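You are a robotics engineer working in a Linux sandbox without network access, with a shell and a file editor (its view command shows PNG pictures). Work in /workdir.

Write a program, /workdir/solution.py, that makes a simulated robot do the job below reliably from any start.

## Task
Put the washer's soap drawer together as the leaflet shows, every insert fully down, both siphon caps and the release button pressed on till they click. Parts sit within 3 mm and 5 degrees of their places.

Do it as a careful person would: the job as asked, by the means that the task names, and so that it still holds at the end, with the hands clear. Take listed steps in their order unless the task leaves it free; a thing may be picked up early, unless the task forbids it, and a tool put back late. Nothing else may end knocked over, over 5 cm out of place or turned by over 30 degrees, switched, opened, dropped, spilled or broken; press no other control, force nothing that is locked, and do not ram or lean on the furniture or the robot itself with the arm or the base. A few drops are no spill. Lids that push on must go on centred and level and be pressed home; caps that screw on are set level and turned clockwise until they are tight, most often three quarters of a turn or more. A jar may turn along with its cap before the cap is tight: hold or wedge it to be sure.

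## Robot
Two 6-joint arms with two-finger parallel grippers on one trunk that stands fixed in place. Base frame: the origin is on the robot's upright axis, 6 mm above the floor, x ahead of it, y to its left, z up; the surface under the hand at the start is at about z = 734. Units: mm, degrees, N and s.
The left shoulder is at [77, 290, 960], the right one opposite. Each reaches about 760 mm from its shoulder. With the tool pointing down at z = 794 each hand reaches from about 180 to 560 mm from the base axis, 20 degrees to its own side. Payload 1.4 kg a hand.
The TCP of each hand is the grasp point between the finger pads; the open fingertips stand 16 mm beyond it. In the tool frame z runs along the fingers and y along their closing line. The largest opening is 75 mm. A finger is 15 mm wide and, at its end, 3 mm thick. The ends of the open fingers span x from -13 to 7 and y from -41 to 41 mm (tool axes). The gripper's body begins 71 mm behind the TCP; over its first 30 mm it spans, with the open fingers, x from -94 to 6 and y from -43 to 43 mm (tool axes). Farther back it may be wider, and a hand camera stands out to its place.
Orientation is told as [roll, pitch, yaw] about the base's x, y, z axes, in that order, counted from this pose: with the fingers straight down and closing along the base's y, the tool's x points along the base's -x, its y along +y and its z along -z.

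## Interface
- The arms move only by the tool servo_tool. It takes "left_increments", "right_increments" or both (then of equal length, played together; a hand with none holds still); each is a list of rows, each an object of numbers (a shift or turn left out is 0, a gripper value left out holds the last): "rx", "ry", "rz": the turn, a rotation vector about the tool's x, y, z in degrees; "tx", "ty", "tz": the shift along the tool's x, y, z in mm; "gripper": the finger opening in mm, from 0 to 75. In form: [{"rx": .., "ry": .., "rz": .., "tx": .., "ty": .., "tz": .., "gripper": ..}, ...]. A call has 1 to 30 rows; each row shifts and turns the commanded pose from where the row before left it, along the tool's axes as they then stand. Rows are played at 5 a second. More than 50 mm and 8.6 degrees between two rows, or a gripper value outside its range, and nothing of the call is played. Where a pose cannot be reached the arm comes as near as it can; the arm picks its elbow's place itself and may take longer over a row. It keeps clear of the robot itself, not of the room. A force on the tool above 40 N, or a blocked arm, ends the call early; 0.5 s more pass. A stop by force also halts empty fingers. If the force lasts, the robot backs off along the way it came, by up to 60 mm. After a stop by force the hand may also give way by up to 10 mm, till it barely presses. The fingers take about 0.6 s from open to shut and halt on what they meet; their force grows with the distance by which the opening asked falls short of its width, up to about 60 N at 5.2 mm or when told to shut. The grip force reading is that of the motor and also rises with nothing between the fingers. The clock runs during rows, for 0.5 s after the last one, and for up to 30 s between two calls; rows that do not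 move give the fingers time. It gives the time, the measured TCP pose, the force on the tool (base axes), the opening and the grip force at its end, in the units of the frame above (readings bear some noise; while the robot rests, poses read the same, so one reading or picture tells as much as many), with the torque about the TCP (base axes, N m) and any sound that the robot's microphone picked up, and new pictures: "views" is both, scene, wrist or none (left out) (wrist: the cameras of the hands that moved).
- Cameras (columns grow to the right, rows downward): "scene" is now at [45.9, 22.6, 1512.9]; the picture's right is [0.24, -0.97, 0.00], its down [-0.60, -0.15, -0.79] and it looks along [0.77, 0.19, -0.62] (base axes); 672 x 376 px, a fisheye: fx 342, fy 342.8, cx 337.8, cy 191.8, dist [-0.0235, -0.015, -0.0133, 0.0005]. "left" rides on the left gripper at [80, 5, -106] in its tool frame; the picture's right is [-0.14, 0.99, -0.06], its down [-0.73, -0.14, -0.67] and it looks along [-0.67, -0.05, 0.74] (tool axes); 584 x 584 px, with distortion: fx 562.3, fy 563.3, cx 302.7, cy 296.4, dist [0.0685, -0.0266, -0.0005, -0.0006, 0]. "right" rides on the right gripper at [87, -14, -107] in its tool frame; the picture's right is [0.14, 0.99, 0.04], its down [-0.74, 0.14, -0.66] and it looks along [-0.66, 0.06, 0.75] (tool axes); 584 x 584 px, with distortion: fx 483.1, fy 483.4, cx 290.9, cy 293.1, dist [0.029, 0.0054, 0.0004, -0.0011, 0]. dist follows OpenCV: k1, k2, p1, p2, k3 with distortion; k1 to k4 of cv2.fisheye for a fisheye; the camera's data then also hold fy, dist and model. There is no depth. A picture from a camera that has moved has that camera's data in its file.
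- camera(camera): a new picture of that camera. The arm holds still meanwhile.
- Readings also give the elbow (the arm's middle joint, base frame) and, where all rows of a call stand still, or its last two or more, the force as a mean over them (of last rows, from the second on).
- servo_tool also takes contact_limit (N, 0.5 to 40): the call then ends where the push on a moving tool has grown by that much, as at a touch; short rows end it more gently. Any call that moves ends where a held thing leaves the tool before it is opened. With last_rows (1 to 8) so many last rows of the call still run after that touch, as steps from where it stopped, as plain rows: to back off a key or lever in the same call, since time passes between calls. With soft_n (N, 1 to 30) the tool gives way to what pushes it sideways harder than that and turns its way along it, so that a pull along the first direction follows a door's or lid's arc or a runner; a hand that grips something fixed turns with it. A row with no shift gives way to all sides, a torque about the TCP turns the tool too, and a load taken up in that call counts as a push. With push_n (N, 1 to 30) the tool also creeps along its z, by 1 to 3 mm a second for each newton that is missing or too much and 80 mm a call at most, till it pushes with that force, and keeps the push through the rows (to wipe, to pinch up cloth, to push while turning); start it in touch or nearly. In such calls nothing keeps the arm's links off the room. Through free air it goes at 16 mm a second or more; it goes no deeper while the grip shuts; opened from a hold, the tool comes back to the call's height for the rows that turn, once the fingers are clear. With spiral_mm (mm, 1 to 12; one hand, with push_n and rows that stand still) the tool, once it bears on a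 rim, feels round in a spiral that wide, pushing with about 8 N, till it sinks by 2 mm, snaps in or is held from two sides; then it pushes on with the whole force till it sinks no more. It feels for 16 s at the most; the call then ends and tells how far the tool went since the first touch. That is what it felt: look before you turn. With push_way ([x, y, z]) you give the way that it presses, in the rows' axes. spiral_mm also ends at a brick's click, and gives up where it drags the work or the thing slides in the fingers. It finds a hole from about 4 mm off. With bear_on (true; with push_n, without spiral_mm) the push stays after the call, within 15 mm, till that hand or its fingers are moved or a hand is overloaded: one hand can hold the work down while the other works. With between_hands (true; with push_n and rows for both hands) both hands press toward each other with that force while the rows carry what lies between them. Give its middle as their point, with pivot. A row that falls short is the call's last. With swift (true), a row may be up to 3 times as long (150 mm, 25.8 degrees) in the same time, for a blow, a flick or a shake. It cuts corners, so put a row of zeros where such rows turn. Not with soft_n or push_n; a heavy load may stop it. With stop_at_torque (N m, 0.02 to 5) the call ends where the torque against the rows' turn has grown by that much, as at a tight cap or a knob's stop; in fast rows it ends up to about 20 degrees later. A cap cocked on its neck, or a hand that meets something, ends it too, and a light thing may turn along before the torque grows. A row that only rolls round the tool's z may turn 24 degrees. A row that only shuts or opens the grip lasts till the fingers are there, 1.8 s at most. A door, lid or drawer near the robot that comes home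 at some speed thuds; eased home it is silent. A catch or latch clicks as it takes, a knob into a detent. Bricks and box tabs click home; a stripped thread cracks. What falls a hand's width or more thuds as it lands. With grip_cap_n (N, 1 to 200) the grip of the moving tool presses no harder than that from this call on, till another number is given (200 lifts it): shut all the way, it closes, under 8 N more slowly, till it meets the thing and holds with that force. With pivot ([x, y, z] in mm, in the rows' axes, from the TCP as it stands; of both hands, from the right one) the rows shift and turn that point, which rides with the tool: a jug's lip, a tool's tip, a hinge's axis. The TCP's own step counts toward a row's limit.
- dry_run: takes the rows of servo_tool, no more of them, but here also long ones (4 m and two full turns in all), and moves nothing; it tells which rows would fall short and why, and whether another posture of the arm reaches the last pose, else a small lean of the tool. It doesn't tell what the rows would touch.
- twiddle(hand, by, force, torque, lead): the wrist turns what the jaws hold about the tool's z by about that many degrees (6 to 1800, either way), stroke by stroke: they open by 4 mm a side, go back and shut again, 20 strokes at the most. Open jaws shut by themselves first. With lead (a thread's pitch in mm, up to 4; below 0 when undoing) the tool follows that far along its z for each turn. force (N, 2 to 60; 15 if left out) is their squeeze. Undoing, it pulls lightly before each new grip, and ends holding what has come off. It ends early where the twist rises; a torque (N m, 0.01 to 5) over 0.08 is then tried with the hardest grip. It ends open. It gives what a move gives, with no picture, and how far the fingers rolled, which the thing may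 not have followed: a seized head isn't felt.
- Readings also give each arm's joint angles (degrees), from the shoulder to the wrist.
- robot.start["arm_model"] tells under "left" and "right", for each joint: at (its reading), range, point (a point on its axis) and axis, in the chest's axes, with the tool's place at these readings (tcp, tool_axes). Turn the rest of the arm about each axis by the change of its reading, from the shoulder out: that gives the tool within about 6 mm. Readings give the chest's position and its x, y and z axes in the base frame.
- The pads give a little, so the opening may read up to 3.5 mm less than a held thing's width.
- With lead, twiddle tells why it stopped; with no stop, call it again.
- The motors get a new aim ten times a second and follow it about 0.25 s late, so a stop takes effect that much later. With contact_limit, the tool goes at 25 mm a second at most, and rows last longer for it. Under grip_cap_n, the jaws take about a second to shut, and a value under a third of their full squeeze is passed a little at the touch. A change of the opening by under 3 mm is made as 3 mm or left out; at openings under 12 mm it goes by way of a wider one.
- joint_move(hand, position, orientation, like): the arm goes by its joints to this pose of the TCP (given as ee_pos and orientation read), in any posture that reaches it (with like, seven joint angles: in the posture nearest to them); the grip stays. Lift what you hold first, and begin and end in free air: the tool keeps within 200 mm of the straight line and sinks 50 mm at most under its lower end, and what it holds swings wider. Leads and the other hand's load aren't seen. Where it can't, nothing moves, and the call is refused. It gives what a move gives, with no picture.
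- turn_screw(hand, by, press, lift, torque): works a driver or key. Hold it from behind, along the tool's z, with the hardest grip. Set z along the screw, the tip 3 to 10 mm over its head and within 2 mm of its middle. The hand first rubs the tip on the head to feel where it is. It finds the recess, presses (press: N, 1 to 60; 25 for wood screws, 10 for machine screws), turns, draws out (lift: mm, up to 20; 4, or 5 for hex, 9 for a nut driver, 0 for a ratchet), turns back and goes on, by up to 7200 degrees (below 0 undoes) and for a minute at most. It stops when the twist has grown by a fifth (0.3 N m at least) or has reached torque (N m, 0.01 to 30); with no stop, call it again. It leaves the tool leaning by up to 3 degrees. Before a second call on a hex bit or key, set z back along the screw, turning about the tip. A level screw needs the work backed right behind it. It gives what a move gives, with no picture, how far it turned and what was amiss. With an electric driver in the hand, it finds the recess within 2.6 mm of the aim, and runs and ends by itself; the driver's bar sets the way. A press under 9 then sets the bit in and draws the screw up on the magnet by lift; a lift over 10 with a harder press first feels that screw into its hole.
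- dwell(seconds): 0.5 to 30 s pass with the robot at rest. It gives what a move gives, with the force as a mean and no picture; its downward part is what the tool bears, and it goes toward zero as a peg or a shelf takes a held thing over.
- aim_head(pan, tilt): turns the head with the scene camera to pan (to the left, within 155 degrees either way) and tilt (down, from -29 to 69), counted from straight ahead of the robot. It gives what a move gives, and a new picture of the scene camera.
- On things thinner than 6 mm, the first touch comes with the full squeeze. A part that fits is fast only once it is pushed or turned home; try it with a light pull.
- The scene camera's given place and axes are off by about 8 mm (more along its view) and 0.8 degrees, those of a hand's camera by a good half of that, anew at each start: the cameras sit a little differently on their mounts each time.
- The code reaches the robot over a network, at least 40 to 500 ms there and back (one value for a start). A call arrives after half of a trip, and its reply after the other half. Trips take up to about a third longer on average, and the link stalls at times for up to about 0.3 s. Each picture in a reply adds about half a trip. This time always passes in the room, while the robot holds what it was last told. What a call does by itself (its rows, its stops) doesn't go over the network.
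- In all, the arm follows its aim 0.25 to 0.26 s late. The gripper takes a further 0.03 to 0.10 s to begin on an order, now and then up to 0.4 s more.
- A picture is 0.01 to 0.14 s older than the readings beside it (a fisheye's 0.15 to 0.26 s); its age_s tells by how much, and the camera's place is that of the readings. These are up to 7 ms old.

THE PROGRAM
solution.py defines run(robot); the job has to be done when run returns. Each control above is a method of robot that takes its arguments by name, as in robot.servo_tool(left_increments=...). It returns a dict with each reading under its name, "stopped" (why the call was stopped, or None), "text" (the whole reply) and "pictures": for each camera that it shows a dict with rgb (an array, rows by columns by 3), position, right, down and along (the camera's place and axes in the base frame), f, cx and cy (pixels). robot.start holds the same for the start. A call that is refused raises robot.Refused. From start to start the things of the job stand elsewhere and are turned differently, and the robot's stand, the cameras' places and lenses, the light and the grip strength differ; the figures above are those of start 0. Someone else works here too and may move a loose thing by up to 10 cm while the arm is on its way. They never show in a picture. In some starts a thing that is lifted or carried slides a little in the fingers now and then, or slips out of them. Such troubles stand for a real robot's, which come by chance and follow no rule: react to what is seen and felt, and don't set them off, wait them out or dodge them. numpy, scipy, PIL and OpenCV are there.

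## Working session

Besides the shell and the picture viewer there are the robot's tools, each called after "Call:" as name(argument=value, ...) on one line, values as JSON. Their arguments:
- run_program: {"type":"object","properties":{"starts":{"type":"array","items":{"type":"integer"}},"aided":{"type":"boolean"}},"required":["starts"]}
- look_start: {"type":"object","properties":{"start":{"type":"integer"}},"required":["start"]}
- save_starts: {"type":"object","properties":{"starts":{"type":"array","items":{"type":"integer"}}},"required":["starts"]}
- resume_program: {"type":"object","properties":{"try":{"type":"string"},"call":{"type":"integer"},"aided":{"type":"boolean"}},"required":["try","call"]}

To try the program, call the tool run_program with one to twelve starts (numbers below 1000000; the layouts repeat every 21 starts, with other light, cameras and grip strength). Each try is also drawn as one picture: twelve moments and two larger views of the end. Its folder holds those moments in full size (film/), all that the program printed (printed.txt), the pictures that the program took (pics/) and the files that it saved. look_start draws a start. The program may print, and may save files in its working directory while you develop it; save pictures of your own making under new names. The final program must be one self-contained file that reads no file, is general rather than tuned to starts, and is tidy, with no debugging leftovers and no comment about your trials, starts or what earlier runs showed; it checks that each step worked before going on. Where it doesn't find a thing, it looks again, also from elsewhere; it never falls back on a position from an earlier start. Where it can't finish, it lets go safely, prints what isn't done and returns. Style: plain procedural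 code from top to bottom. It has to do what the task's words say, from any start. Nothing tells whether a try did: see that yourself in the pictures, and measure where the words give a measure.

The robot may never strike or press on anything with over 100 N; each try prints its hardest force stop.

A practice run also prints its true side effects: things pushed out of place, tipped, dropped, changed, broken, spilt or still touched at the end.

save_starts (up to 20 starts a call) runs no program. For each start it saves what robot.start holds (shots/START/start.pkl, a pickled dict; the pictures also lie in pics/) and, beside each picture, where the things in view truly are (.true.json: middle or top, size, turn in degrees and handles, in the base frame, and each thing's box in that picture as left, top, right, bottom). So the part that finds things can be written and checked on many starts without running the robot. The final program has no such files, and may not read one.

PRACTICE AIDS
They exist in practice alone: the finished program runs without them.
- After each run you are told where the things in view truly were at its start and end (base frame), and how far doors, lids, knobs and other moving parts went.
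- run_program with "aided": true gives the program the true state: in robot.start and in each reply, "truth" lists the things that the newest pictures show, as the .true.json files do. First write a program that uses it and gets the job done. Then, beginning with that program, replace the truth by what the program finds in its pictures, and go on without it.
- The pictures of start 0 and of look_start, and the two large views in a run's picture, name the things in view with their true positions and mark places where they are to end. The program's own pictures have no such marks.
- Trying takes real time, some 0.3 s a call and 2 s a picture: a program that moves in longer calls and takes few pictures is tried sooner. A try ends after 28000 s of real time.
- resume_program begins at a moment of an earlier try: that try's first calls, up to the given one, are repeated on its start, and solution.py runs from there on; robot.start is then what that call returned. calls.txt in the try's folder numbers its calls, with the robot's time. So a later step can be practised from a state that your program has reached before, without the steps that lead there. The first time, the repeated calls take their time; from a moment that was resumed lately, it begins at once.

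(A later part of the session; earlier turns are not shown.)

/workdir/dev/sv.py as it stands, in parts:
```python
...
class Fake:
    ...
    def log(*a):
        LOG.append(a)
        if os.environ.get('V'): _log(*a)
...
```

```bash
cd /workdir && ls runs | tail -15 && ls runs/038_start4029 | head -20 && ls runs/038_start4029/pics | head -40 && cat runs/038_start4029/log.txt | cut -c1-220 | head -60
```

```text
037_start6115
037_start6131
037_start6136
038_start4015
038_start4016
038_start4019
038_start4022
038_start4023
038_start4024
038_start4025
038_start4026
038_start4027
038_start4028
038_start4029
038_start4030
calls.txt
film
film.png
kept.pkl
log.txt
pics
printed.txt
replies.pkl
solution.py
000_left.json
000_left.png
000_right.json
000_right.png
000_scene.json
000_scene.png
003_scene.json
003_scene.png
006_left.json
006_left.png
009_left.json
009_left.png
011_left.json
011_left.png
014_left.json
014_left.png
016_left.json
016_left.png
021_right.json
021_right.png
024_right.json
024_right.png
026_right.json
026_right.png
029_right.json
029_right.png
031_right.json
031_right.png
034_right.json
034_right.png
037_right.json
037_right.png
043_scene.json
043_scene.png
046_right.json
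046_right.png
048_right.json
048_right.png
051_right.json
051_right.png
5/2 tour left (-30, 0) 0.63 1699 [ 7.9 -4.9 -2.2 -1.3 -1.8  2.9]
7/3 tour left (-60, 20) 0.68 1641 [-2.2 -0.5 -1.8  0.2  0.2 -0. ]
9/4 tour left (-210, 30) 0.67 2043 [-0.9  1.5 -2.1  0.6 -0.  -0.3]
11/5 tour left (-250, 50) 0.64 501 [-1.3  0.8  0.5  0.3  0.2 -0.2]
13/6 tour left (-260, 30) 0.56 429 [ 0.3 -0.9 -0.7 -0.1 -0.1 -0. ]
16/7 tour right (10, 0) 0.63 1758 [ 7.2  3.6  1.3  1.  -0.1 -0.8]
18/8 tour right (0, 30) 0.66 1874 [-0.6  1.1 -0.3  0.1  0.1  0.1]
20/9 tour right (0, 100) 0.62 1301 [-0.   2.2  1.2  0.  -0.2  0.2]
22/10 tour right (50, 10) 0.61 1197 [-1.1  1.2 -0.5  0.1  0.1  0.3]
24/11 tour right (260, 100) 0.71 354 [-1.6 -0.5 -0.1 -0.1 -0.   0.1]
26/12 tour right (270, -60) 0.65 712 [-0.6 -1.1  0.2  0.2  0.  -0.1]
28/13 tour right (220, 0) 0.63 2091 [ 0.4 -3.  -1.2 -0.2  0.1 -0.1]
29/13   registered 0.63 1699 [ 0.4  0.2 -0.4 -0.1  0.   0.1]
29/13   registered 0.68 1641 [-0.7 -0.3 -0.1 -0.1  0.1  0.1]
29/13   registered 0.67 2043 [ 0.7  0.   0.6  0.1 -0.  -0.1]
29/13   registered 0.64 501 [-0.2  0.6  0.7  0.2  0.1 -0.2]
29/13   registered 0.56 429 [ 0.1 -0.4 -0.5  0.  -0.1 -0. ]
29/13   registered 0.63 1758 [ 1.  -1.1 -0.2 -0.1  0.  -0.1]
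29/13   registered 0.66 1874 [ 0.2  0.1 -0.1  0.2  0.1 -0.1]
29/13   registered 0.62 1301 [-0.3  1.2  0.6 -0.  -0.   0.1]
29/13   registered 0.61 1197 [ 0.1  0.5 -0.5 -0.  -0.   0.2]
29/13   registered 0.71 354 [-0.2  0.8  0.3 -0.1 -0.   0.1]
29/13   registered 0.65 712 [-0.7 -0.2 -0.1  0.2 -0.1 -0. ]
29/13   registered 0.63 2091 [-0.2 -1.2 -0.1 -0.   0.  -0.1]
29/13    spot grille [ 585.  -190.   755.1] [10  1  6] 0.79 0.79
29/13    spot strainer [ 425.  -225.   755.1] [11 12  2] 0.68 0.68
29/13    spot gate [520.  230.  755.1] [5 3 4] 0.74 0.74
29/13    spot panel [530.  285.  755.1] [3 4 5] 0.69 0.69
29/13    spot divider [435.  180.  755.1] [4 3 5] 0.72 0.72
29/13    spot cap [ 630.  -100.   755.1] [ 8  9 10] 0.72 0.72
29/13    end -1 0.72 0.87
29/13    end -1 0.86 0.93
29/13    end -1 0.64 0.85
29/13    spot cap [ 545.  -365.   743.1] [10 11  2] 0.72 0.72
29/13    end -1 0.71 0.94
29/13    end -1 0.6 0.95
29/13    end -1 0.68 0.94
29/13    spot button [ 515.  -295.   755.1] [12 10 11] 0.07 0.45
29/13    spot button [ 415.  -205.   755.1] [11  2  3] 0.01 0.27
29/13    spot button [405.   70.  755.1] [1 6 3] 0.01 0.13
29/13    spot button [540.   80.  755.1] [2 3 7] 0.01 0.17
29/13    spot button [ 525.  -135.   755.1] [10 12 11] 0.0 0.07
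32/14 overview [-0.5 -0.1 -0.4 -0.2]
34/15   registered 0.83 205 [-0.6 -1.2 -0.9 -0.1 -0.1 -0.1]
34/15    spot button [ 515.  -290.   755.1] [1 0] 0.24 0.62
34/15    end -1 0.84 0.98
36/16   registered 0.71 671 [-0.2  0.2  0.7  0.  -0.2 -0.1]
36/16    spot button [ 420.  -210.   755.1] [2 0] 0.05 0.22
36/16    spot button [ 525.  -135.   755.1] [1 2 0] 0.0 0.13
38/17   registered 0.63 1883 [ 0.5  0.3 -0.1 -0.  -0.  -0. ]
38/17    spot button [ 420.  -210.   755.1] [2 0] 0.05 0.22
38/17    spot button [ 525.  -135.   755.1] [1 2 3] 0.0 0.07
40/18   registered 0.69 1671 [-0.2  0.7  0.1  0.2  0.1 -0.1]
40/18    spot button [ 420.  -210.   755.1] [2 0] 0.05 0.22
40/18    spot button [ 525.  -135.   755.1] [1 2 3] 0.0 0.07
42/19   registered 0.71 1662 [ 0.3 -1.5 -1.  -0.1  0.  -0. ]
42/19    spot button [ 420.  -210.   755.1] [1 0] 0.05 0.22
42/19    spot button [ 525.  -135.   755.1] [1 2 0] 0.0 0.07
45/20   registered 0.61 1371 [ 0.1  0.6  0.7 -0.1 -0.   0.3]
45/20    spot button [ 515.  -295.   755.1] [4 0] 0.59 0.71
```

```bash
cd /workdir && cat src/g_find.py
```

```text
# ---------------------------------------------------------------------------
# Finding the parts: roughly by their colours, exactly by their edges
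# ---------------------------------------------------------------------------
# A tint is log(red / green) and log(blue / green). Each camera learns those of three surfaces at these points.
SURFACES = {"drawer": shift_grid(45, 8) * (2, 1, 0) + 40 * Z, "board": shift_grid(110, 10) * (3, 1, 0) + (0, 40, 1),
            "table": shift_grid(450, 20) * (1, 0.5, 0) + (0, -40, 1 - BOARD_THICKNESS)}
# Each colour with the surface that it is told against, its tint from there, and its spread.
COLOURS = [("blue", "drawer", (-0.6, 0.43), (0.28, 0.14)), ("green", "drawer", (-0.48, -0.68), (0.2, 0.15)),
           ("yellow", "board", (0, -0.63), (0.1, 0.29)), ("yellow", "board", (0.14, -0.3), (0.05, 0.12)),
           ("orange", "board", (0.43, -0.42), (0.1, 0.3)), ("grey", "drawer", (0.03, -0.04), (0.07, 0.08)),
           ("grey", "table", (0.15, -0.02), (0.04, 0.06)), ("ground", "table", (0.03, 0), (0.07, 0.09)),
           ("ground", "board", (0.03, 0), (0.09, 0.11)), ("ground", "board", (0.17, -0.08), (0.05, 0.12))]
# The merits of a fit that may show a part, and of one that clearly does.
FAINT, CLEAR = 0.33, 0.44


def tints(rgb):
    levels = np.log(rgb + np.float32(3))
    return levels[..., ::2] - levels[..., 1:2]


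def learn_tints(views):
    screens = [(STATION, WORLD["board"])]
    for surface, points in SURFACES.items():
        points = apply(WORLD["board"], points)
        for camera in {view["camera"] for view in views}:
            pixels = [pick_pixels(view["rgb"], project(view, points[in_sight(view, points, screens)]))
                      for view in views if view["camera"] == camera]
            WORLD["tints"][camera, surface] = np.median(tints(np.vstack(pixels)), 0)


def has_colour(view, colour):
    if "colours" not in view:
        seen, misfits = tints(view["rgb"]), []
        for _, surface, tint, spread in COLOURS:
            off = (seen - np.float32(WORLD["tints"][view["camera"], surface] + tint)) / np.float32(spread)
            misfits.append(off[..., 0] ** 2 + off[..., 1] ** 2 + 2 * float(np.log(spread).sum()))
        view["colours"] = np.argmin(misfits, 0).astype(np.uint8)
    return np.array([entry[0] == colour for entry in COLOURS])[view["colours"]]


def covered(view, shape, place):
    """The pixels that a shape covers, with a margin."""
    mask, points = np.zeros(view["range"].shape, np.uint8), apply(place, shape["points"])
    points = points[apply(inv(view["pose"]), points)[:, 2] > 20]
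    if len(points):
        cv2.fillConvexPoly(mask, cv2.convexHull(project(view, points).astype(np.int32)), 1)
    return cv2.dilate(mask, np.ones((3, 3), np.uint8), iterations=1 if view["fisheye"] else 4) > 0


def beyond_table(view):
    """The pixels that show the room round the table."""
    top = cv2.erode(has_colour(view, "ground").astype(np.uint8), np.ones((5, 5), np.uint8))
    patches = [patch for patch in cv2.findContours(top, cv2.RETR_EXTERNAL, cv2.CHAIN_APPROX_SIMPLE)[0]
               if cv2.contourArea(patch) > 0.01 * top.size]
    return cv2.fillConvexPoly(top * 0, cv2.convexHull(np.vstack(patches)), 1) == 0 if patches else top < 0


def votes(view, part, place=None):
    """For each pixel 1 if it may show the part, -1 if it does not, and 0 if something known is in the way.
    With the part's rough pose, only what stands before it is in the way."""
    kind = KINDS[part["kind"]]
    matching, unknown = has_colour(view, kind["colour"]), view["range"] < FAR
    if place is None:
        unknown |= covered(view, LEAFLET, WORLD["leaflet"]) | beyond_table(view)
        unknown |= covered(view, LEAFLET_FOOT, WORLD["leaflet"] @ pose(rotation=turn(X * LEAFLET_LEAN)))
    known = [(DRAWER, WORLD["drawer"], "grey")] + [(KINDS[other["kind"]]["shape"], other["pose"], KINDS[other["kind"]]["colour"])
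                                                   for other in others_than(part)]
    for shape, where, colour in known:
        before = place is None or blocked(shape, apply(inv(where), view["pose"][:3, 3]),
                                          apply(inv(where) @ place, kind["shape"]["filling"])).any()
        unknown |= covered(view, shape, where) & np.where(matching, colour == kind["colour"], before)
    return cv2.GaussianBlur(np.where(unknown, 0, np.where(matching, 1, -1)).astype(np.float32), (0, 0), 1)


def singled_out(view, part, ballot):
    """A view with the votes for a part, and with only the edges next to that part's colour."""
    near = cv2.dilate(has_colour(view, KINDS[part["kind"]]["colour"]).astype(np.uint8), np.ones((9, 9), np.uint8))
    weight = (0.05 + 0.95 * cv2.GaussianBlur(near.astype(np.float32), (0, 0), 1))[..., None]
    return dict(edged(view, weight), ballot=ballot)


def likely_spots(part, views, ballots, count):
    """Points above the ground that have the part's colour in all views, the best first."""
    shape = KINDS[part["kind"]]["shape"]
    grid = np.stack(np.meshgrid(np.arange(170, 800, 5.0), np.arange(-600, 600, 5.0), [0.0], indexing="ij"), -1)[:, :, 0]
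    grid[..., 2] = ground_height(grid)
    layers = [sum(pick_pixels(ballot, project(view, grid + height * Z)) for view, ballot in zip(views, ballots))
              for height in np.arange(5, shape["size"][2], 15)]
    merit, spots = ndimage.gaussian_filter(np.square(np.maximum(layers, 0)).sum(0), norm(shape["size"]) / 25), []
    for _, place in part.get("doubtful", ()):
        merit[norm((grid - apply(place, shape["middle"]))[..., :2], axis=-1) < 0.4 * norm(shape["size"]) + 10] = 0
    for _ in range(count):
        if merit.max() > 0.01:
            spots.append(grid.reshape(-1, 3)[merit.argmax()])
            merit[norm(grid - spots[-1], axis=-1) < 0.4 * norm(shape["size"]) + 10] = 0
    return spots


def magnification(view, point):
    return view["focal"][0] / norm(view["pose"][:3, 3] - point)


def best_shift(shape, place, shifts, views, reluctance=0.0):
    """The best agreement of edges and colour over these shifts of a pose, and the pose that has it."""
    filling, scores = apply(place, shape["filling"][:30]) + shifts[:, None], -reluctance * norm(shifts, axis=1)
    for view in views:
        blur = 2.5 * max(magnification(view, place[:3, 3]), 1.3)
        blur = view["blur"] if abs((view["blur"] or 0) - blur) < 1.5 else int(blur + 0.5)
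        scores += (score_shifts(view, shape, place, shifts, blur, 70)
                   + 0.4 * pick_pixels(view["ballot"], project(view, filling)).mean(1))
    return scores.max(), shifted(place, shifts[scores.argmax()])


def colour_share(part, place, views, screens):
    """How much of a part at this pose has the part's colour, where it is in sight."""
    kind, hits = KINDS[part["kind"]], []
    points = apply(place, kind["shape"]["filling"])
    for view in views:
        hits += list(pick_pixels(has_colour(view, kind["colour"]), project(view, points[in_sight(view, points, screens)])))
    return np.sum(hits) / (len(hits) + 1)


def fit_part(part, views, place, belief, reaches=(7, 5, 3, 2, 1.5), expected=None, pivot=None):
    """An edge fit of a part, with a merit that also counts its colour; less so where it is expected, as sheen pales it."""
    screens = screens_for(part)
    fit = fit_edges(views, KINDS[part["kind"]]["shape"], place, belief, reaches, screens, expected, pivot)
    fit["merit"] = fit["score"] * np.interp(colour_share(part, fit["pose"], views, screens), (0, 0.85),
                                            (0 if expected is None else 0.7, 1))
    return fit


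def leaning_guess(shape, place, views):
    """Tip a pose about, step by step, while that improves it."""
    shifts = np.vstack([shift_grid(5, 2.5) + height * Z for height in (-5, -2.5, 0, 2.5, 5)])
    score = -np.inf
    for angle in (10, 10, 10, 5, 5, 2.5):
        for axis in (X, -X, Y, -Y, Z, -Z):
            guess = best_shift(shape, nudged(place, np.r_[0, 0, 0, angle * axis], apply(place, shape["middle"])), shifts, views)
            score, place = max((score, place), guess, key=lambda choice: choice[0])
    return place


def fit_on_ground(part, views, place, belief):
    """A fit of a part whose merit is less if it lies in the ground or in a rack, or hovers."""
    fit, shape = fit_part(part, views, place, belief), KINDS[part["kind"]]["shape"]
    on_board = inv(WORLD["board"]) @ fit["pose"]
    gap = box_distance(GROUND["boxes"], apply(on_board, shape["points"])).min()
    buried = inside(FIXTURES, apply(on_board, shape["filling"])).mean()
    fit["merit"] *= np.interp(gap, (-6, -3, 5, 15), (0.75, 1, 1, 0.85)) * np.interp(buried, (0.15, 0.4), (1, 0.5))
    return fit


def pose_near(part, spot, views):
    """The best fit of a part that lies about this spot in any way."""
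    kind = KINDS[part["kind"]]
    shape, size = kind["shape"], norm(kind["shape"]["size"])
    shifts, firsts, seconds = shift_grid(8 + size / 6, 1.5 + size / 60), [], []
    for rest in kind["rests"]:
        span = 360 // len(kind["alike"]) if abs(rest[2, 2]) > 0.9 else 360
        guesses = [best_shift(shape, resting(shape, spot, turn(Z * yaw) @ rest), shifts, views)
                   for yaw in np.arange(0, span, 15 if size < 50 else 7.5 if rest is UPRIGHT else 12)]
        guesses.sort(key=lambda guess: -guess[0])
        firsts.append(guesses[0][1])
        seconds += [guess for _, guess in guesses if norm(turn_vector(guess @ inv(firsts[-1]))) > 25][:1]
    fits = [fit_on_ground(part, views, guess, trust([5, 5, 1, 0.3, 0.3, 8])) for guess in firsts + seconds]
    best = max(fits, key=lambda fit: fit["merit"])
    for guess in firsts if best["merit"] < 0.55 else ():
        fit = fit_on_ground(part, views, leaning_guess(shape, guess, views), trust([4] * 6))
        best = fit if fit["merit"] > best["merit"] + 0.06 else best
    return best


def right_way_round(part, place, views, evidence=0.0):
    """A part's pose with its dark mark on the side where the views show it, and how sure that is."""
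    if "mark" not in KINDS[part["kind"]]:
        return place, np.inf
    mark, around, inward, shade, turn_over = KINDS[part["kind"]]["mark"]
    for sign, side in ((1, place), (-1, place @ turn_over)):
        for view in views:
            sight = apply(side, np.mean(mark, 0)) - view["pose"][:3, 3]
            facing = unit(sight) @ side[:3, :3] @ inward
            if facing * 9 * view["focal"][0] / norm(sight) > 5 and in_sight(view, apply(side, mark), screens_for(part)).all():
                exact = fit_part(part, [edged(view)], side, trust([2, 2, 2, 0.1, 0.1, 0.1]), (3, 2))["pose"]
                dark, light = (np.median(pick_pixels(view["rgb"], project(view, apply(exact, points))).mean(-1))
                               for points in (mark, around))
                log("   end", sign, facing, dark / (light + 1))
                evidence += sign * facing * np.clip((shade - dark / (light + 1)) / (0.6 - 0.6 * shade), -1.2, 2)
    return place if evidence >= 0 else place @ turn_over, abs(evidence)


def locate(part, views):
    """Search these views for a part. Gives the best fit, or None."""
    ballots, best = [votes(view, part) for view in views], None
    for spot in likely_spots(part, views, ballots, 3 + len(views) // 6):
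        near = spot + shift_grid(20, 10) + 15 * Z
        sharpness = [in_sight(view, near, screens_for(part)).mean() ** 2 * magnification(view, spot) for view in views]
        some = [index for index in np.argsort(sharpness)[::-1][:3] if sharpness[index] > 0.05]
        if some:
            fit = pose_near(part, spot, [singled_out(views[index], part, ballots[index]) for index in some])
            log("   spot", part["kind"], spot, np.array(some), fit["merit"], fit["score"])
            best = fit if best is None or fit["merit"] > best["merit"] else best
            if best["merit"] > CLEAR:
                break
    if best is None or best["merit"] < 0.2:
        return None
    best["pose"], best["sureness"] = right_way_round(part, best["pose"], views)
    return best


def is_located(part, views):
    """Whether these views show a part; if so, its pose is noted."""
    fit = locate(part, views)
    if fit and fit["merit"] > FAINT:
        part.update(pose=fit["pose"], sureness=fit["sureness"], merit=fit["merit"])
    return part["pose"] is not None


def track(part, views, place, belief, shifts, turns=((0, 0, 0),), pivot=None):
    """Fit a part that is near this pose, by about one of the shifts and turns."""
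    shape, views = KINDS[part["kind"]]["shape"], [singled_out(view, part, votes(view, part, place)) for view in views]
    pivot = apply(place, shape["middle"]) if pivot is None else pivot
    guesses = [best_shift(shape, nudged(place, np.r_[0, 0, 0, angles], pivot), shifts, views, 0.005) for angles in turns]
    guesses.sort(key=lambda guess: -guess[0])
    fits = [fit_part(part, views, guess, belief, expected=place, pivot=pivot) for _, guess in guesses[:2] + [(0, place)]]
    fit = max(fits, key=lambda choice: choice["merit"] - 0.005 * norm(difference(choice["pose"], place, pivot)[:3]))
    keep("track", part["kind"], views, fit, place, belief, shifts, turns, pivot, WORLD["parts"], WORLD["drawer"])
    return fit


def track_lying(part, views, height_doubt):
    """Fit a part that lies about where it was seen last. The flatter the view, the more a miss is put down to height."""
    tilted = np.abs(part["pose"][2, :3]).max() < 0.995 and abs(part["pose"][2, 2]) > 0.1
    sight = unit((views[-1]["pose"] - part["pose"])[:3, 3])
    plane = turn_onto(Z, sight + max(12 * sight[2] - 4, 0.15) * Z)
    belief = trust([4, 4, height_doubt] + [3 if tilted else 0.2] * 2 + [5])
    belief[:3, :3] = plane @ belief[:3, :3] @ plane.T
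    return track(part, views, part["pose"], belief, shift_grid(12, 1.2, *plane.T[:2]), np.outer((-6, 0, 6), Z))


def mend(view, place, found):
    """Mend the poses of a hand's view and of its arm, knowing the true place of a thing that the view has at found."""
    arm, tool = ARMS[view["camera"]], model_tool(view["camera"], view["q"])
    view["pose"] = place @ inv(found) @ view["pose"]
    arm["mend"] = tool[:3, 3], difference(view["pose"] @ inv(arm["mount"]), tool, tool[:3, 3])


def shapes_in_hands():
    return [(KINDS[arm["held"]["kind"]]["shape"], tool_now(hand) @ arm["held"]["in_hand"])
            for hand, arm in ARMS.items() if arm["held"]]


def registered(view):
    """A hand's view, its pose mended by what it shows of the drawer and the board."""
    pivot = at_height(view, view["centre"] * (1, 0.6), WORLD["board"][2, 3])[0]
    fit = fit_edges([edged(view)], STATION, WORLD["board"], trust([2] * 3 + [0.3] * 3), (7, 5, 3, 2, 1.5),
                    shapes_besides() + shapes_in_hands(), pivot=pivot)
    log("  registered", fit["score"], fit["count"], difference(fit["pose"], WORLD["board"], pivot))
    if fit["score"] > 0.5 and fit["count"] > 100:
        mend(view, WORLD["board"], fit["pose"])
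    return view


def best_look(robot, target, azimuths, distance, elevation, screens):
    """Look at a point with the hand that can do it best."""
    choices = {hand: view_joints(hand, target, azimuths, distance, elevation, 80, screens=screens) for hand in HANDS}
    hand = min(HANDS, key=lambda hand: choices[hand][1] + norm(tool_now(hand)[:3, 3] - target) / 600)
    travel(robot, hand, choices[hand][0], WIDE_OPEN)
    return registered(hand_view(robot, hand))


def inspect(robot, part):
    """Look closely at a part whose pose is known roughly. Tells whether it is there."""
    shape, views, enough = KINDS[part["kind"]]["shape"], [], FAINT if part.get("faint") else CLEAR
    azimuths, elevation = range(0, 360, 15), 58
    if part["pose"][2, 2] > 0.9 and shape["size"][0] < 0.2 * shape["size"][1]:
        azimuths, elevation = azimuth_of(part["pose"][:3, 0]) + np.array([-30, 0, 30, 150, 180, 210]), 50
    for _ in range(3):
        if part["sureness"] < 1 and abs(part["pose"][2, 2]) < 0.5:
            azimuths, elevation = azimuth_of(part["pose"][:3, 2]) + np.array([0, 180]) + (0, 25, -25)[len(views)], 45
        views.append(best_look(robot, apply(part["pose"], shape["middle"]), azimuths, 170 + norm(shape["size"]) / 2,
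                               elevation, screens_for(part)))
        fit = track_lying(part, views, 0.7)
        if fit["merit"] < 0.5:
            fit = max([fit, locate(part, views) or fit], key=lambda choice: choice["merit"])
        log("inspect", part["kind"], fit["merit"], difference(fit["pose"], part["pose"], fit["pivot"]))
        part["merit"] = fit["merit"]
        if fit["merit"] > FAINT:
            part["pose"], part["sureness"] = right_way_round(part, fit["pose"], views, part["sureness"] * ("sureness" not in fit))
            if part["sureness"] > 0.5 and fit["merit"] > (enough if len(views) > 1 else 0.5):
                return True
        azimuths = azimuth_of(views[-1]["pose"][:3, 2]) + np.array([-70, 70])
    return fit["merit"] > enough


def search_for(robot, part):
    """Look for a part where the head sees its colour and where it was last, then all over the board.
    If nothing is clearly the part, what is most like it will do."""
    part.update(doubtful=[], faint=False)
    head, views = overview(robot), []
    spots = likely_spots(part, [head], [votes(head, part)], 3) + [part[key] for key in ("last",) if key in part]
    stops = [(spot, azimuth, 300, 65) for spot in spots for azimuth in (-40, 40)]
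    stops += [(apply(WORLD["board"], (*target, 25)), azimuth + 15, distance + 40, elevation + 10)
              for _, target, azimuth, distance, elevation in TOUR]
    for target, azimuth, distance, elevation in stops:
        views = views[-3:] + [best_look(robot, target + 10 * Z, [azimuth], distance, elevation, screens_for(part))]
        if is_located(part, [head] + views):
            if inspect(robot, part):
                part["doubtful"] = []
                return
            part["doubtful"].append((part["merit"], part["pose"]))
            part["pose"] = None
    merit, place = max(part.pop("doubtful"), key=lambda choice: choice[0], default=(0, None))
    if merit < FAINT:
        raise Trouble(f"the {part['kind']} is not to be found")
    part.update(pose=place, sureness=0, faint=True)


def find_parts(robot):
    """Find all parts in the views of the survey, the larger of each colour first."""
    views = WORLD.pop("views")
    learn_tints(views)
    views = [registered(view) if view["camera"] in HANDS else view for view in views]
    for kind in ("grille", "strainer", "gate", "panel", "divider", "cap", "cap", "button"):
        part = {"kind": kind, "pose": None}
        WORLD["parts"].append(part)
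        if not is_located(part, views):
            search_for(robot, part)
    for part in WORLD["parts"]:
        if part["merit"] < CLEAR and not inspect(robot, part):
            part["pose"] = None
            search_for(robot, part)
```

```bash
cd /workdir && sed -n 60,140p runs/038_start4029/log.txt | cut -c1-200; cat dev/col.py; cat dev/load.py; ls runs/038_start4029/pics | grep png | tr '\n' ' '
```

```text
45/20    spot button [ 515.  -295.   755.1] [4 0] 0.59 0.71
45/20    end -1 0.55 0.99
47/21   registered 0.77 104 [-0.9 -0.9 -0.5 -0.  -0.1 -0. ]
47/21 inspect button 0.32 [ 0.  -0.1 -0.2 -0.  -0.  -2.9]
49/22   registered 0.67 605 [-0.5 -0.3  0.9  0.  -0.  -0.1]
49/22    spot button [ 525.  -135.   755.1] [1 0] 0.0 0.19
49/22 inspect button 0.32 [ 0.5 -0.2 -0.8 -0.  -0.  -2.2]
51/23   registered 0.73 176 [-0.9  1.3 -0.6 -0.2  0.2  0.3]
51/23    spot button [ 525.  -135.   755.1] [1 2 0] 0.15 0.43
51/23    spot button [ 510.  -300.   755.1] [1 0 2] 0.07 0.4
51/23 inspect button 0.3 [ 0.6 -0.2 -0.7 -0.  -0.   2.4]
53/24   registered 0.69 577 [ 0.6  0.5  0.1 -0.2 -0.1  0.1]
55/25   registered 0.63 898 [-0.7  0.2 -0.8 -0.1 -0.   0.1]
55/25    spot button [ 425.  -215.   755.1] [4] 0.07 0.34
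55/25    spot button [ 495.  -290.   755.1] [3 4 2] 0.3 0.6
55/25    end -1 0.55 0.99
55/25    end -1 0.88 0.99
55/25    end -1 0.71 0.98
57/26   registered 0.6 1581 [ 0.3  0.4 -1.6 -0.  -0.1 -0.1]
57/26    spot button [ 425.  -215.   755.1] [4 3] 0.03 0.24
57/26    spot button [ 495.  -300.   755.1] [4 2 3] 0.09 0.27
59/27   registered 0.66 1768 [-1.4 -1.5  1.2  0.   0.1 -0.2]
59/27    spot button [ 425.  -215.   755.1] [3 2] 0.03 0.24
61/28   registered 0.7 1726 [ 0.1  0.  -0.1 -0.   0.   0.1]
61/28    spot button [ 425.  -215.   755.1] [2 1] 0.03 0.24
61/28    spot button [ 500.  -310.   755.1] [2 1 4] 0.31 0.62
61/28    end -1 0.71 0.98
61/28    end -1 0.75 0.99
63/29   registered 0.68 1865 [ 0.1  0.7 -0.1  0.1  0.2 -0. ]
63/29    spot button [ 505.  -315.   755.1] [1 3 4] 0.49 0.66
63/29    end -1 0.75 0.99
65/30   registered 0.73 103 [ 0.3 -0.7 -2.2 -0.2  0.1  0.1]
65/30 inspect button 0.42 [-0.9  0.5 -0.3 -0.  -0.   0.4]
65/30    end -1 0.84 1.0
67/31   registered 0.68 549 [-1.4 -0.5  2.8  0.2 -0.1 -0.3]
67/31    spot button [ 535.  -135.   755.1] [1 0] 0.01 0.2
67/31    spot button [ 460.  -140.   755.1] [1] 0.02 0.24
67/31 inspect button 0.35 [ 0.   0.1  0.  -0.  -0.   0.8]
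67/31    end -1 0.84 1.0
67/31    end -1 0.84 0.99
69/32   registered 0.74 198 [-0.5  1.2 -0.3 -0.3 -0.   0.3]
69/32    spot button [ 535.  -135.   755.1] [1 2 0] 0.0 0.16
69/32    spot button [ 430.  -225.   755.1] [2] 0.06 0.31
69/32    spot button [ 510.  -135.   755.1] [1 2 0] 0.0 0.17
69/32 inspect button 0.31 [ 0.1 -0.   0.1 -0.  -0.   0.8]
71/33   registered 0.67 573 [ 0.3 -0.1  0.4 -0.   0.1 -0.1]
71/33    spot button [ 530.  -315.   755.1] [2 3 0] 0.64 0.72
73/34   registered 0.78 91 [ 1.1 -0.2 -2.2  0.   0.1  0.1]
73/34 inspect button 0.32 [-0.6  0.8 -0.2  0.  -0.   2.7]
75/35   registered 0.69 565 [ 0.5 -1.2  0.1  0.2 -0.  -0.2]
75/35    spot button [ 525.  -135.   755.1] [1 0] 0.01 0.15
75/35 inspect button 0.3 [-0.7  0.7 -0.3 -0.   0.  -5.1]
77/36   registered 0.74 193 [-0.9  1.4 -0.6 -0.2  0.   0.2]
77/36    spot button [ 520.  -135.   755.1] [1 2 0] 0.01 0.23
77/36    spot button [ 430.  -225.   755.1] [2] 0.12 0.27
77/36    spot button [ 545.  -135.   755.1] [1 0 2] 0.0 0.13
77/36 inspect button 0.31 [-0.2  0.7 -0.3 -0.  -0.   2.5]
79/37   registered 0.69 417 [-0.1 -0.2 -0.6  0.1 -0.1 -0. ]
79/37    spot button [ 530.  -315.   755.1] [1 2 0] 0.64 0.72
81/38   registered 0.79 91 [ 0.6  0.4 -0.9  0.1  0.1  0.1]
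81/38 inspect button 0.28 [-0.   1.1 -0.1  0.  -0.   0. ]
83/39   registered 0.7 566 [ 0.8 -1.1  0.6  0.2 -0.  -0.2]
83/39    spot button [ 530.  -135.   755.1] [1 0] 0.01 0.22
83/39    spot button [ 455.  -140.   755.1] [1] 0.05 0.41
83/39 inspect button 0.31 [-0.2  0.8 -0.2 -0.  -0.   3.7]
85/40   registered 0.74 188 [-1.   1.  -0.5 -0.2  0.1  0.2]
85/40    spot button [ 525.  -135.   755.1] [1 2 0] 0.01 0.23
85/40    spot button [ 455.  -140.   755.1] [1] 0.05 0.41
85/40 inspect button 0.32 [-0.1  0.9 -0.3 -0.   0.   4. ]
"""col.py run pic... : colour classes"""
exec(open('/workdir/dev/load.py').read())
run=sys.argv[1];load(run,-1);ims=[]
PAL={'blue':(0,0,255),'green':(0,200,0),'yellow':(255,255,0),'orange':(255,120,0),'grey':(220,220,220),'ground':(60,40,20)}
print({k:v.round(2).tolist() for k,v in WORLD['tints'].items()})
for a in sys.argv[2:]:
    f=picfiles(run)[int(a)-1];cam=f.split('_')[-1][:-4]
    v=make_view(dict(position=[0,0,0],right=X,down=Y,along=Z,f=1,cx=0,cy=0,rgb=cv2.imread(f)[:,:,::-1].copy()));v['camera']=cam
    has_colour(v,'grey')
    im=np.array([PAL[c[0]] if c[1]!='table' else (0,0,0) for c in COLOURS],np.uint8)[v['colours']]
    ims.append(label(cv2.resize(im[::-1,::-1],(400,400),interpolation=cv2.INTER_AREA),a))
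    if os.environ.get('PX'):
        for x,y in eval(os.environ['PX']): print(cam,(x,y),tints(v['rgb'])[::-1,::-1][int(y*1.46),int(x*1.46)].round(2).tolist(),v['rgb'][::-1,::-1][int(y*1.46),int(x*1.46)])
montage(ims,min(len(ims),4))
exec(open('/workdir/dev/v.py').read())
import zlib
def log(*a):
    if VERB: print(*[round(float(x),2) if isinstance(x,(float,np.floating)) else x for x in a])
def keep(*a): pass
VERB=1
np.set_printoptions(precision=1,suppress=True,linewidth=200)
def picfiles(run):
    return sorted([f for f in glob.glob(run+'/pics/*.png') if '/000_' not in f],key=lambda f:int(os.path.basename(f).split('_')[0]))
def fat(run,s):
    f=picfiles(run)[s['pic']-1];p=json.load(open(f[:-3]+'json'))
    v=make_view(dict(position=[0,0,0],right=X,down=Y,along=Z,f=1,cx=0,cy=0,rgb=cv2.imread(f)[:,:,::-1].copy()))
    v.update({k:x for k,x in s.items() if k!='range'})
    v['range']=np.frombuffer(zlib.decompress(s['range'][1]),np.float32).reshape(s['range'][2]).copy();return v
def load(run,k=0):
    tag,a,w=pickle.load(open(sorted(glob.glob(run+'/state_*.pkl'))[k],'rb'))
    WORLD.clear();WORLD.update(w);WORLD['views']=[fat(run,s) for s in w.get('views',[])]
    for h in HANDS: ARMS[h].clear();ARMS[h].update(a[h])
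    for k in KINDS.values(): k.pop('tables',0)
NAME={'cap':'blue siphon cap','button':'orange release button','divider':'grey divider','gate':'green liquid gate','grille':'blue grille','strainer':'yellow strainer','panel':'front panel'}
def truths(run):
    T={}
    for r in pickle.load(open(run+'/replies.pkl','rb')):
        for t in r[3].get('truth',[]) or []: T[(t['name'],tuple(np.round(np.array(t.get('centre',t.get('top')))/8)))]=t
    return list(T.values())
def true_parts(run):
    T=truths(run);d=[t for t in T if t['name']=='soap drawer'][0]
    D=pose(d['centre'],turn(Z*d['yaw']))@pose((-11.5,0,-24));M=WORLD['board']@inv(D);out=[]
    for k in NAME:
        for t in T:
            if t['name']==NAME[k]: out.append((k,apply(M,t['centre']),t))
    return out
000_left.png 000_right.png 000_scene.png 003_scene.png 006_left.png 009_left.png 011_left.png 014_left.png 016_left.png 021_right.png 024_right.png 026_right.png 029_right.png 031_right.png 034_right.png 037_right.png 043_scene.png 046_right.png 048_right.png 051_right.png 053_right.png 056_right.png 060_left.png 062_right.png 065_right.png 067_right.png 070_right.png 072_right.png 074_right.png 077_left.png 079_left.png 081_left.png 084_right.png 086_right.png 088_right.png 091_left.png 093_right.png 095_right.png 098_right.png 100_left.png 102_right.png 105_right.png 107_right.png 
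```

```bash
cd /workdir && python - <<'E'
import cv2,numpy as np
r='runs/038_start4029/pics/'
ims=[cv2.resize(cv2.imread(r+f)[::-1,::-1],(480,480)) for f in ['037_right.png','046_right.png','062_right.png','065_right.png','067_right.png','070_right.png']]
cv2.imwrite('/tmp/m.png',np.vstack([np.hstack(ims[:3]),np.hstack(ims[3:])]))
E
```

```text
(no output)
```

View /tmp/m.png

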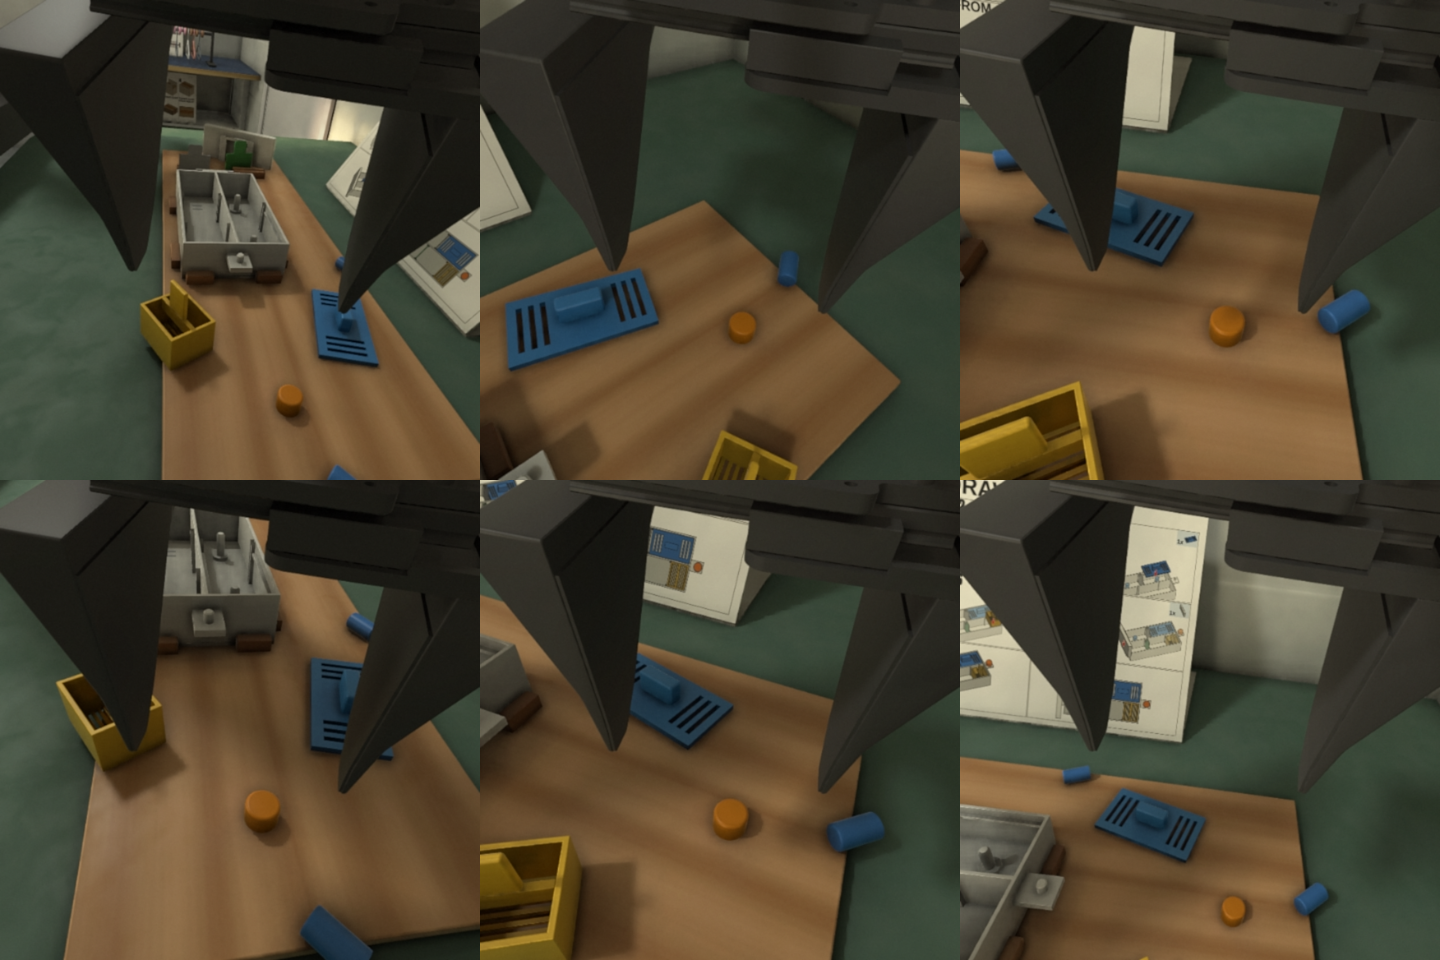

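```bash
cd /workdir && python - <<'E'
import cv2,numpy as np
r='runs/038_start4029/pics/'
def t(rgb):
    l=np.log(rgb+np.float32(3));return l[...,::2]-l[...,1:2]
for f,(x,y) in [('046_right.png',(262,326)),('062_right.png',(267,325)),('065_right.png',(262,330)),('067_right.png',(251,338))]:
    im=cv2.imread(r+f)[::-1,::-1,::-1].astype(np.float32);s=584/480
    X,Y=int(x*s),int(y*s)
    T=t(im)
    b=np.median(T[Y-40:Y+60,X-90:X-35].reshape(-1,2),0)
    print(f,'board',b.round(2))
    for dy in (-14,-8,0,6,12,17):
        print('   ',dy,[(T[Y+dy,X+dx]-b).round(2).tolist() for dx in (-10,0,10)],im[Y+dy,X])
E
cat dev/sv.py; ls dev
```

```text
046_right.png board [ 0.29 -0.49]
    -14 [[0.12999999523162842, -0.38999998569488525], [0.2199999988079071, -1.0099999904632568], [0.1599999964237213, -0.47999998927116394]] [123.  73.  14.]
    -8 [[0.2199999988079071, -1.0299999713897705], [0.23999999463558197, -1.1200000047683716], [0.2199999988079071, -1.090000033378601]] [124.  72.  12.]
    0 [[0.2199999988079071, -0.9900000095367432], [0.23000000417232513, -1.0399999618530273], [0.20999999344348907, -1.0499999523162842]] [128.  75.  14.]
    6 [[0.23000000417232513, -1.0499999523162842], [0.23999999463558197, -1.100000023841858], [0.2199999988079071, -1.0499999523162842]] [129.  75.  13.]
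    12 [[0.23999999463558197, -1.25], [0.27000001072883606, -1.2799999713897705], [0.25, -1.190000057220459]] [109.  61.   8.]
    17 [[0.23999999463558197, -1.1200000047683716], [0.23999999463558197, -1.3600000143051147], [0.2199999988079071, -0.8999999761581421]] [94. 54.  6.]
062_right.png board [ 0.3  -0.46]
    -14 [[0.20999999344348907, -0.9700000286102295], [0.20999999344348907, -0.8600000143051147], [0.20000000298023224, -0.8500000238418579]] [129.  76.  18.]
    -8 [[0.20000000298023224, -0.949999988079071], [0.20999999344348907, -0.9100000262260437], [0.2199999988079071, -1.0]] [135.  80.  18.]
    0 [[0.20000000298023224, -0.9200000166893005], [0.20999999344348907, -1.0700000524520874], [0.20999999344348907, -0.9700000286102295]] [144.  85.  16.]
    6 [[0.14000000059604645, -0.4099999964237213], [0.20999999344348907, -1.0499999523162842], [0.20999999344348907, -1.0399999618530273]] [149.  88.  17.]
    12 [[0.25, -1.3200000524520874], [0.20000000298023224, -0.8899999856948853], [0.23000000417232513, -1.25]] [150.  90.  21.]
    17 [[0.2199999988079071, -1.190000057220459], [0.23000000417232513, -1.3300000429153442], [0.2199999988079071, -1.0399999618530273]] [109.  63.   8.]
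065_right.png board [ 0.28 -0.4 ]
    -14 [[0.1899999976158142, -0.6399999856948853], [0.20000000298023224, -0.7599999904632568], [0.20000000298023224, -0.8199999928474426]] [142.  86.  25.]
    -8 [[0.18000000715255737, -0.6200000047683716], [0.20000000298023224, -0.7599999904632568], [0.2199999988079071, -0.8799999952316284]] [142.  86.  25.]
    0 [[0.20000000298023224, -0.6399999856948853], [0.2199999988079071, -0.7799999713897705], [0.2199999988079071, -0.8799999952316284]] [142.  85.  24.]
    6 [[0.20999999344348907, -0.8500000238418579], [0.2199999988079071, -0.8199999928474426], [0.2199999988079071, -0.8899999856948853]] [142.  85.  23.]
    12 [[0.23999999463558197, -1.2899999618530273], [0.25, -1.190000057220459], [0.25, -1.409999966621399]] [98. 56.  9.]
    17 [[0.27000001072883606, -1.2300000190734863], [0.25999999046325684, -1.3200000524520874], [0.2800000011920929, -1.5700000524520874]] [64. 36.  4.]
067_right.png board [ 0.3  -0.46]
    -14 [[0.20999999344348907, -0.9399999976158142], [0.20000000298023224, -0.9300000071525574], [0.20000000298023224, -0.9200000166893005]] [142.  85.  19.]
    -8 [[0.2199999988079071, -0.8899999856948853], [0.20999999344348907, -0.9700000286102295], [0.20000000298023224, -0.9599999785423279]] [143.  85.  18.]
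    0 [[0.20000000298023224, -0.8600000143051147], [0.20000000298023224, -0.9100000262260437], [0.20000000298023224, -0.9900000095367432]] [145.  87.  20.]
    6 [[0.18000000715255737, -0.6299999952316284], [0.20999999344348907, -0.9300000071525574], [0.20000000298023224, -1.0399999618530273]] [143.  85.  19.]
    12 [[0.23999999463558197, -1.2899999618530273], [0.2199999988079071, -1.0199999809265137], [0.23999999463558197, -1.2200000286102295]] [130.  76.  15.]
    17 [[0.23999999463558197, -1.350000023841858], [0.23999999463558197, -1.2999999523162842], [0.2199999988079071, -1.1699999570846558]] [96. 55.  7.]
"""offline replay of the survey (and the finder with F=1)"""
exec(open('/workdir/dev/load.py').read())
def picture(f):
    p=json.load(open(f[:-3]+'json'));p['rgb']=cv2.imread(f)[:,:,::-1].copy();return p
class Fake:
    def camera(s,camera): return {'pictures':{camera:s.pic}}
    def aim_head(s,**k): return {'pictures':{'scene':picture(FILES[0])}}
def look_at(robot,hand,*a):
    r,f=QUEUE[hand].pop(0);note_readings(r);ARMS[hand]['q']=ARMS[hand]['q']+EXTRA[hand];robot.pic=picture(f);return hand_view(robot,hand)
def travel(*a): pass
def search_for(robot,part): print('   SEARCH',part['kind'])
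def replay(run):
    global FILES,QUEUE,EXTRA
    EXTRA={h:np.random.randn(6)*(1,.7,.7,2.5,2.5,2.5)*float(os.environ.get('E',0)) for h in HANDS}
    load(run,0);FILES=picfiles(run);R=pickle.load(open(run+'/replies.pkl','rb'));QUEUE={h:[] for h in HANDS};n=0
    for i,r in enumerate(R):
        if r[0] in('camera','aim_head'):
            if r[0]=='camera' and n<13: QUEUE[FILES[n].split('_')[-1][:-4]].append((R[i-1][3],FILES[n]))
            n+=1
    for h in HANDS: ARMS[h].update(errors=np.zeros(24),offsets=np.zeros(6),mend=(np.zeros(3),np.zeros(6)),held=None,mount=ARMS[h]['fingers']['mount'] if 'fingers' in ARMS[h] else ARMS[h]['given mount'])
    note_readings(R[1][3]);robot=Fake();WORLD.update(parts=[],sightings=[],tints={})
    view,board=head_view(robot);station=np.r_[board[:3,3],azimuth_of(board[:3,0])]
    WORLD.update({"station by head": station}, station=station, board=board, drawer=board)
    WORLD.update(leaflet=find_leaflet(view)["pose"], views=[dict(view, board=inv(view["pose"]) @ board)])
    calibrate();survey(robot);return robot
if __name__=='__main__':
    LOG=[];_log=log
    def log(*a):
        LOG.append(a)
        if os.environ.get('V'): _log(*a)
    for run in sys.argv[1:]:
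        if not os.path.exists(run+'/replies.pkl'): continue
        LOG.clear();t=time.time()
        try: robot=replay(run)
        except Trouble as e: print(e);continue
        print(run[5:],' '.join('%.2f'%a[3] for a in LOG if a[0]=='tour'),'%.0fs'%(time.time()-t),ARMS['left']['offsets'],ARMS['right']['offsets'],flush=True)
        if os.environ.get('F'):
            LOG.clear();find_parts(robot);print('     ',' '.join('%s %.2f'%(a[1][:3],a[4]) for a in LOG if 'spot' in a[0]))
        elif os.environ.get('V'): montage([draw(v,[(STATION,WORLD['board'])]) for v in WORLD['views'][6:12]],3)
        if os.environ.get('F'):
            T=true_parts(run);print('      err',[(p['kind'][:3],round(min(norm((apply(p['pose'],KINDS[p['kind']]['shape']['middle'])-c)[:2]) for k,c,t in T if k==p['kind']))) for p in WORLD['parts'] if p['pose'] is not None and min(norm((apply(p['pose'],KINDS[p['kind']]['shape']['middle'])-c)[:2]) for k,c,t in T if k==p['kind'])>4],flush=True)
aim.py
b1.py
b2.py
btn.py
btn2.py
bundle.py
col.py
col2.py
col3.py
col4.py
col5.py
col6.py
coldata.py
colopt.py
colplot.py
colplot2.py
dp3.pkl
drift.py
drift2.py
ed.py
f1.py
gt.py
gt2.py
ih.py
joints.py
k0.py
k1.py
k2.py
k3.py
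k4.py
k5.py
lib.py
load.py
low.py
m1.py
m2.py
m3.py
m4.py
m5.py
m6.py
mem.py
miss.py
moves.py
p1.py
p2.py
p3.py
pos.py
q.py
rd.py
rd2.py
rel.py
rt.py
sc.py
seats.py
show.py
slides.py
slips.py
slope.py
stats.py
stress.py
sum.sh
sv.py
tail.py
tilt.py
tk.py
tk2.py
tk3.py
v.py
w1.py
w2.py
x_a.py
x_b.py
x_body.py
x_c.py
x_caps.py
x_d.py
x_drop.py
x_f.py
x_fric.py
x_grip.py
x_photo.py
x_survey.py
```

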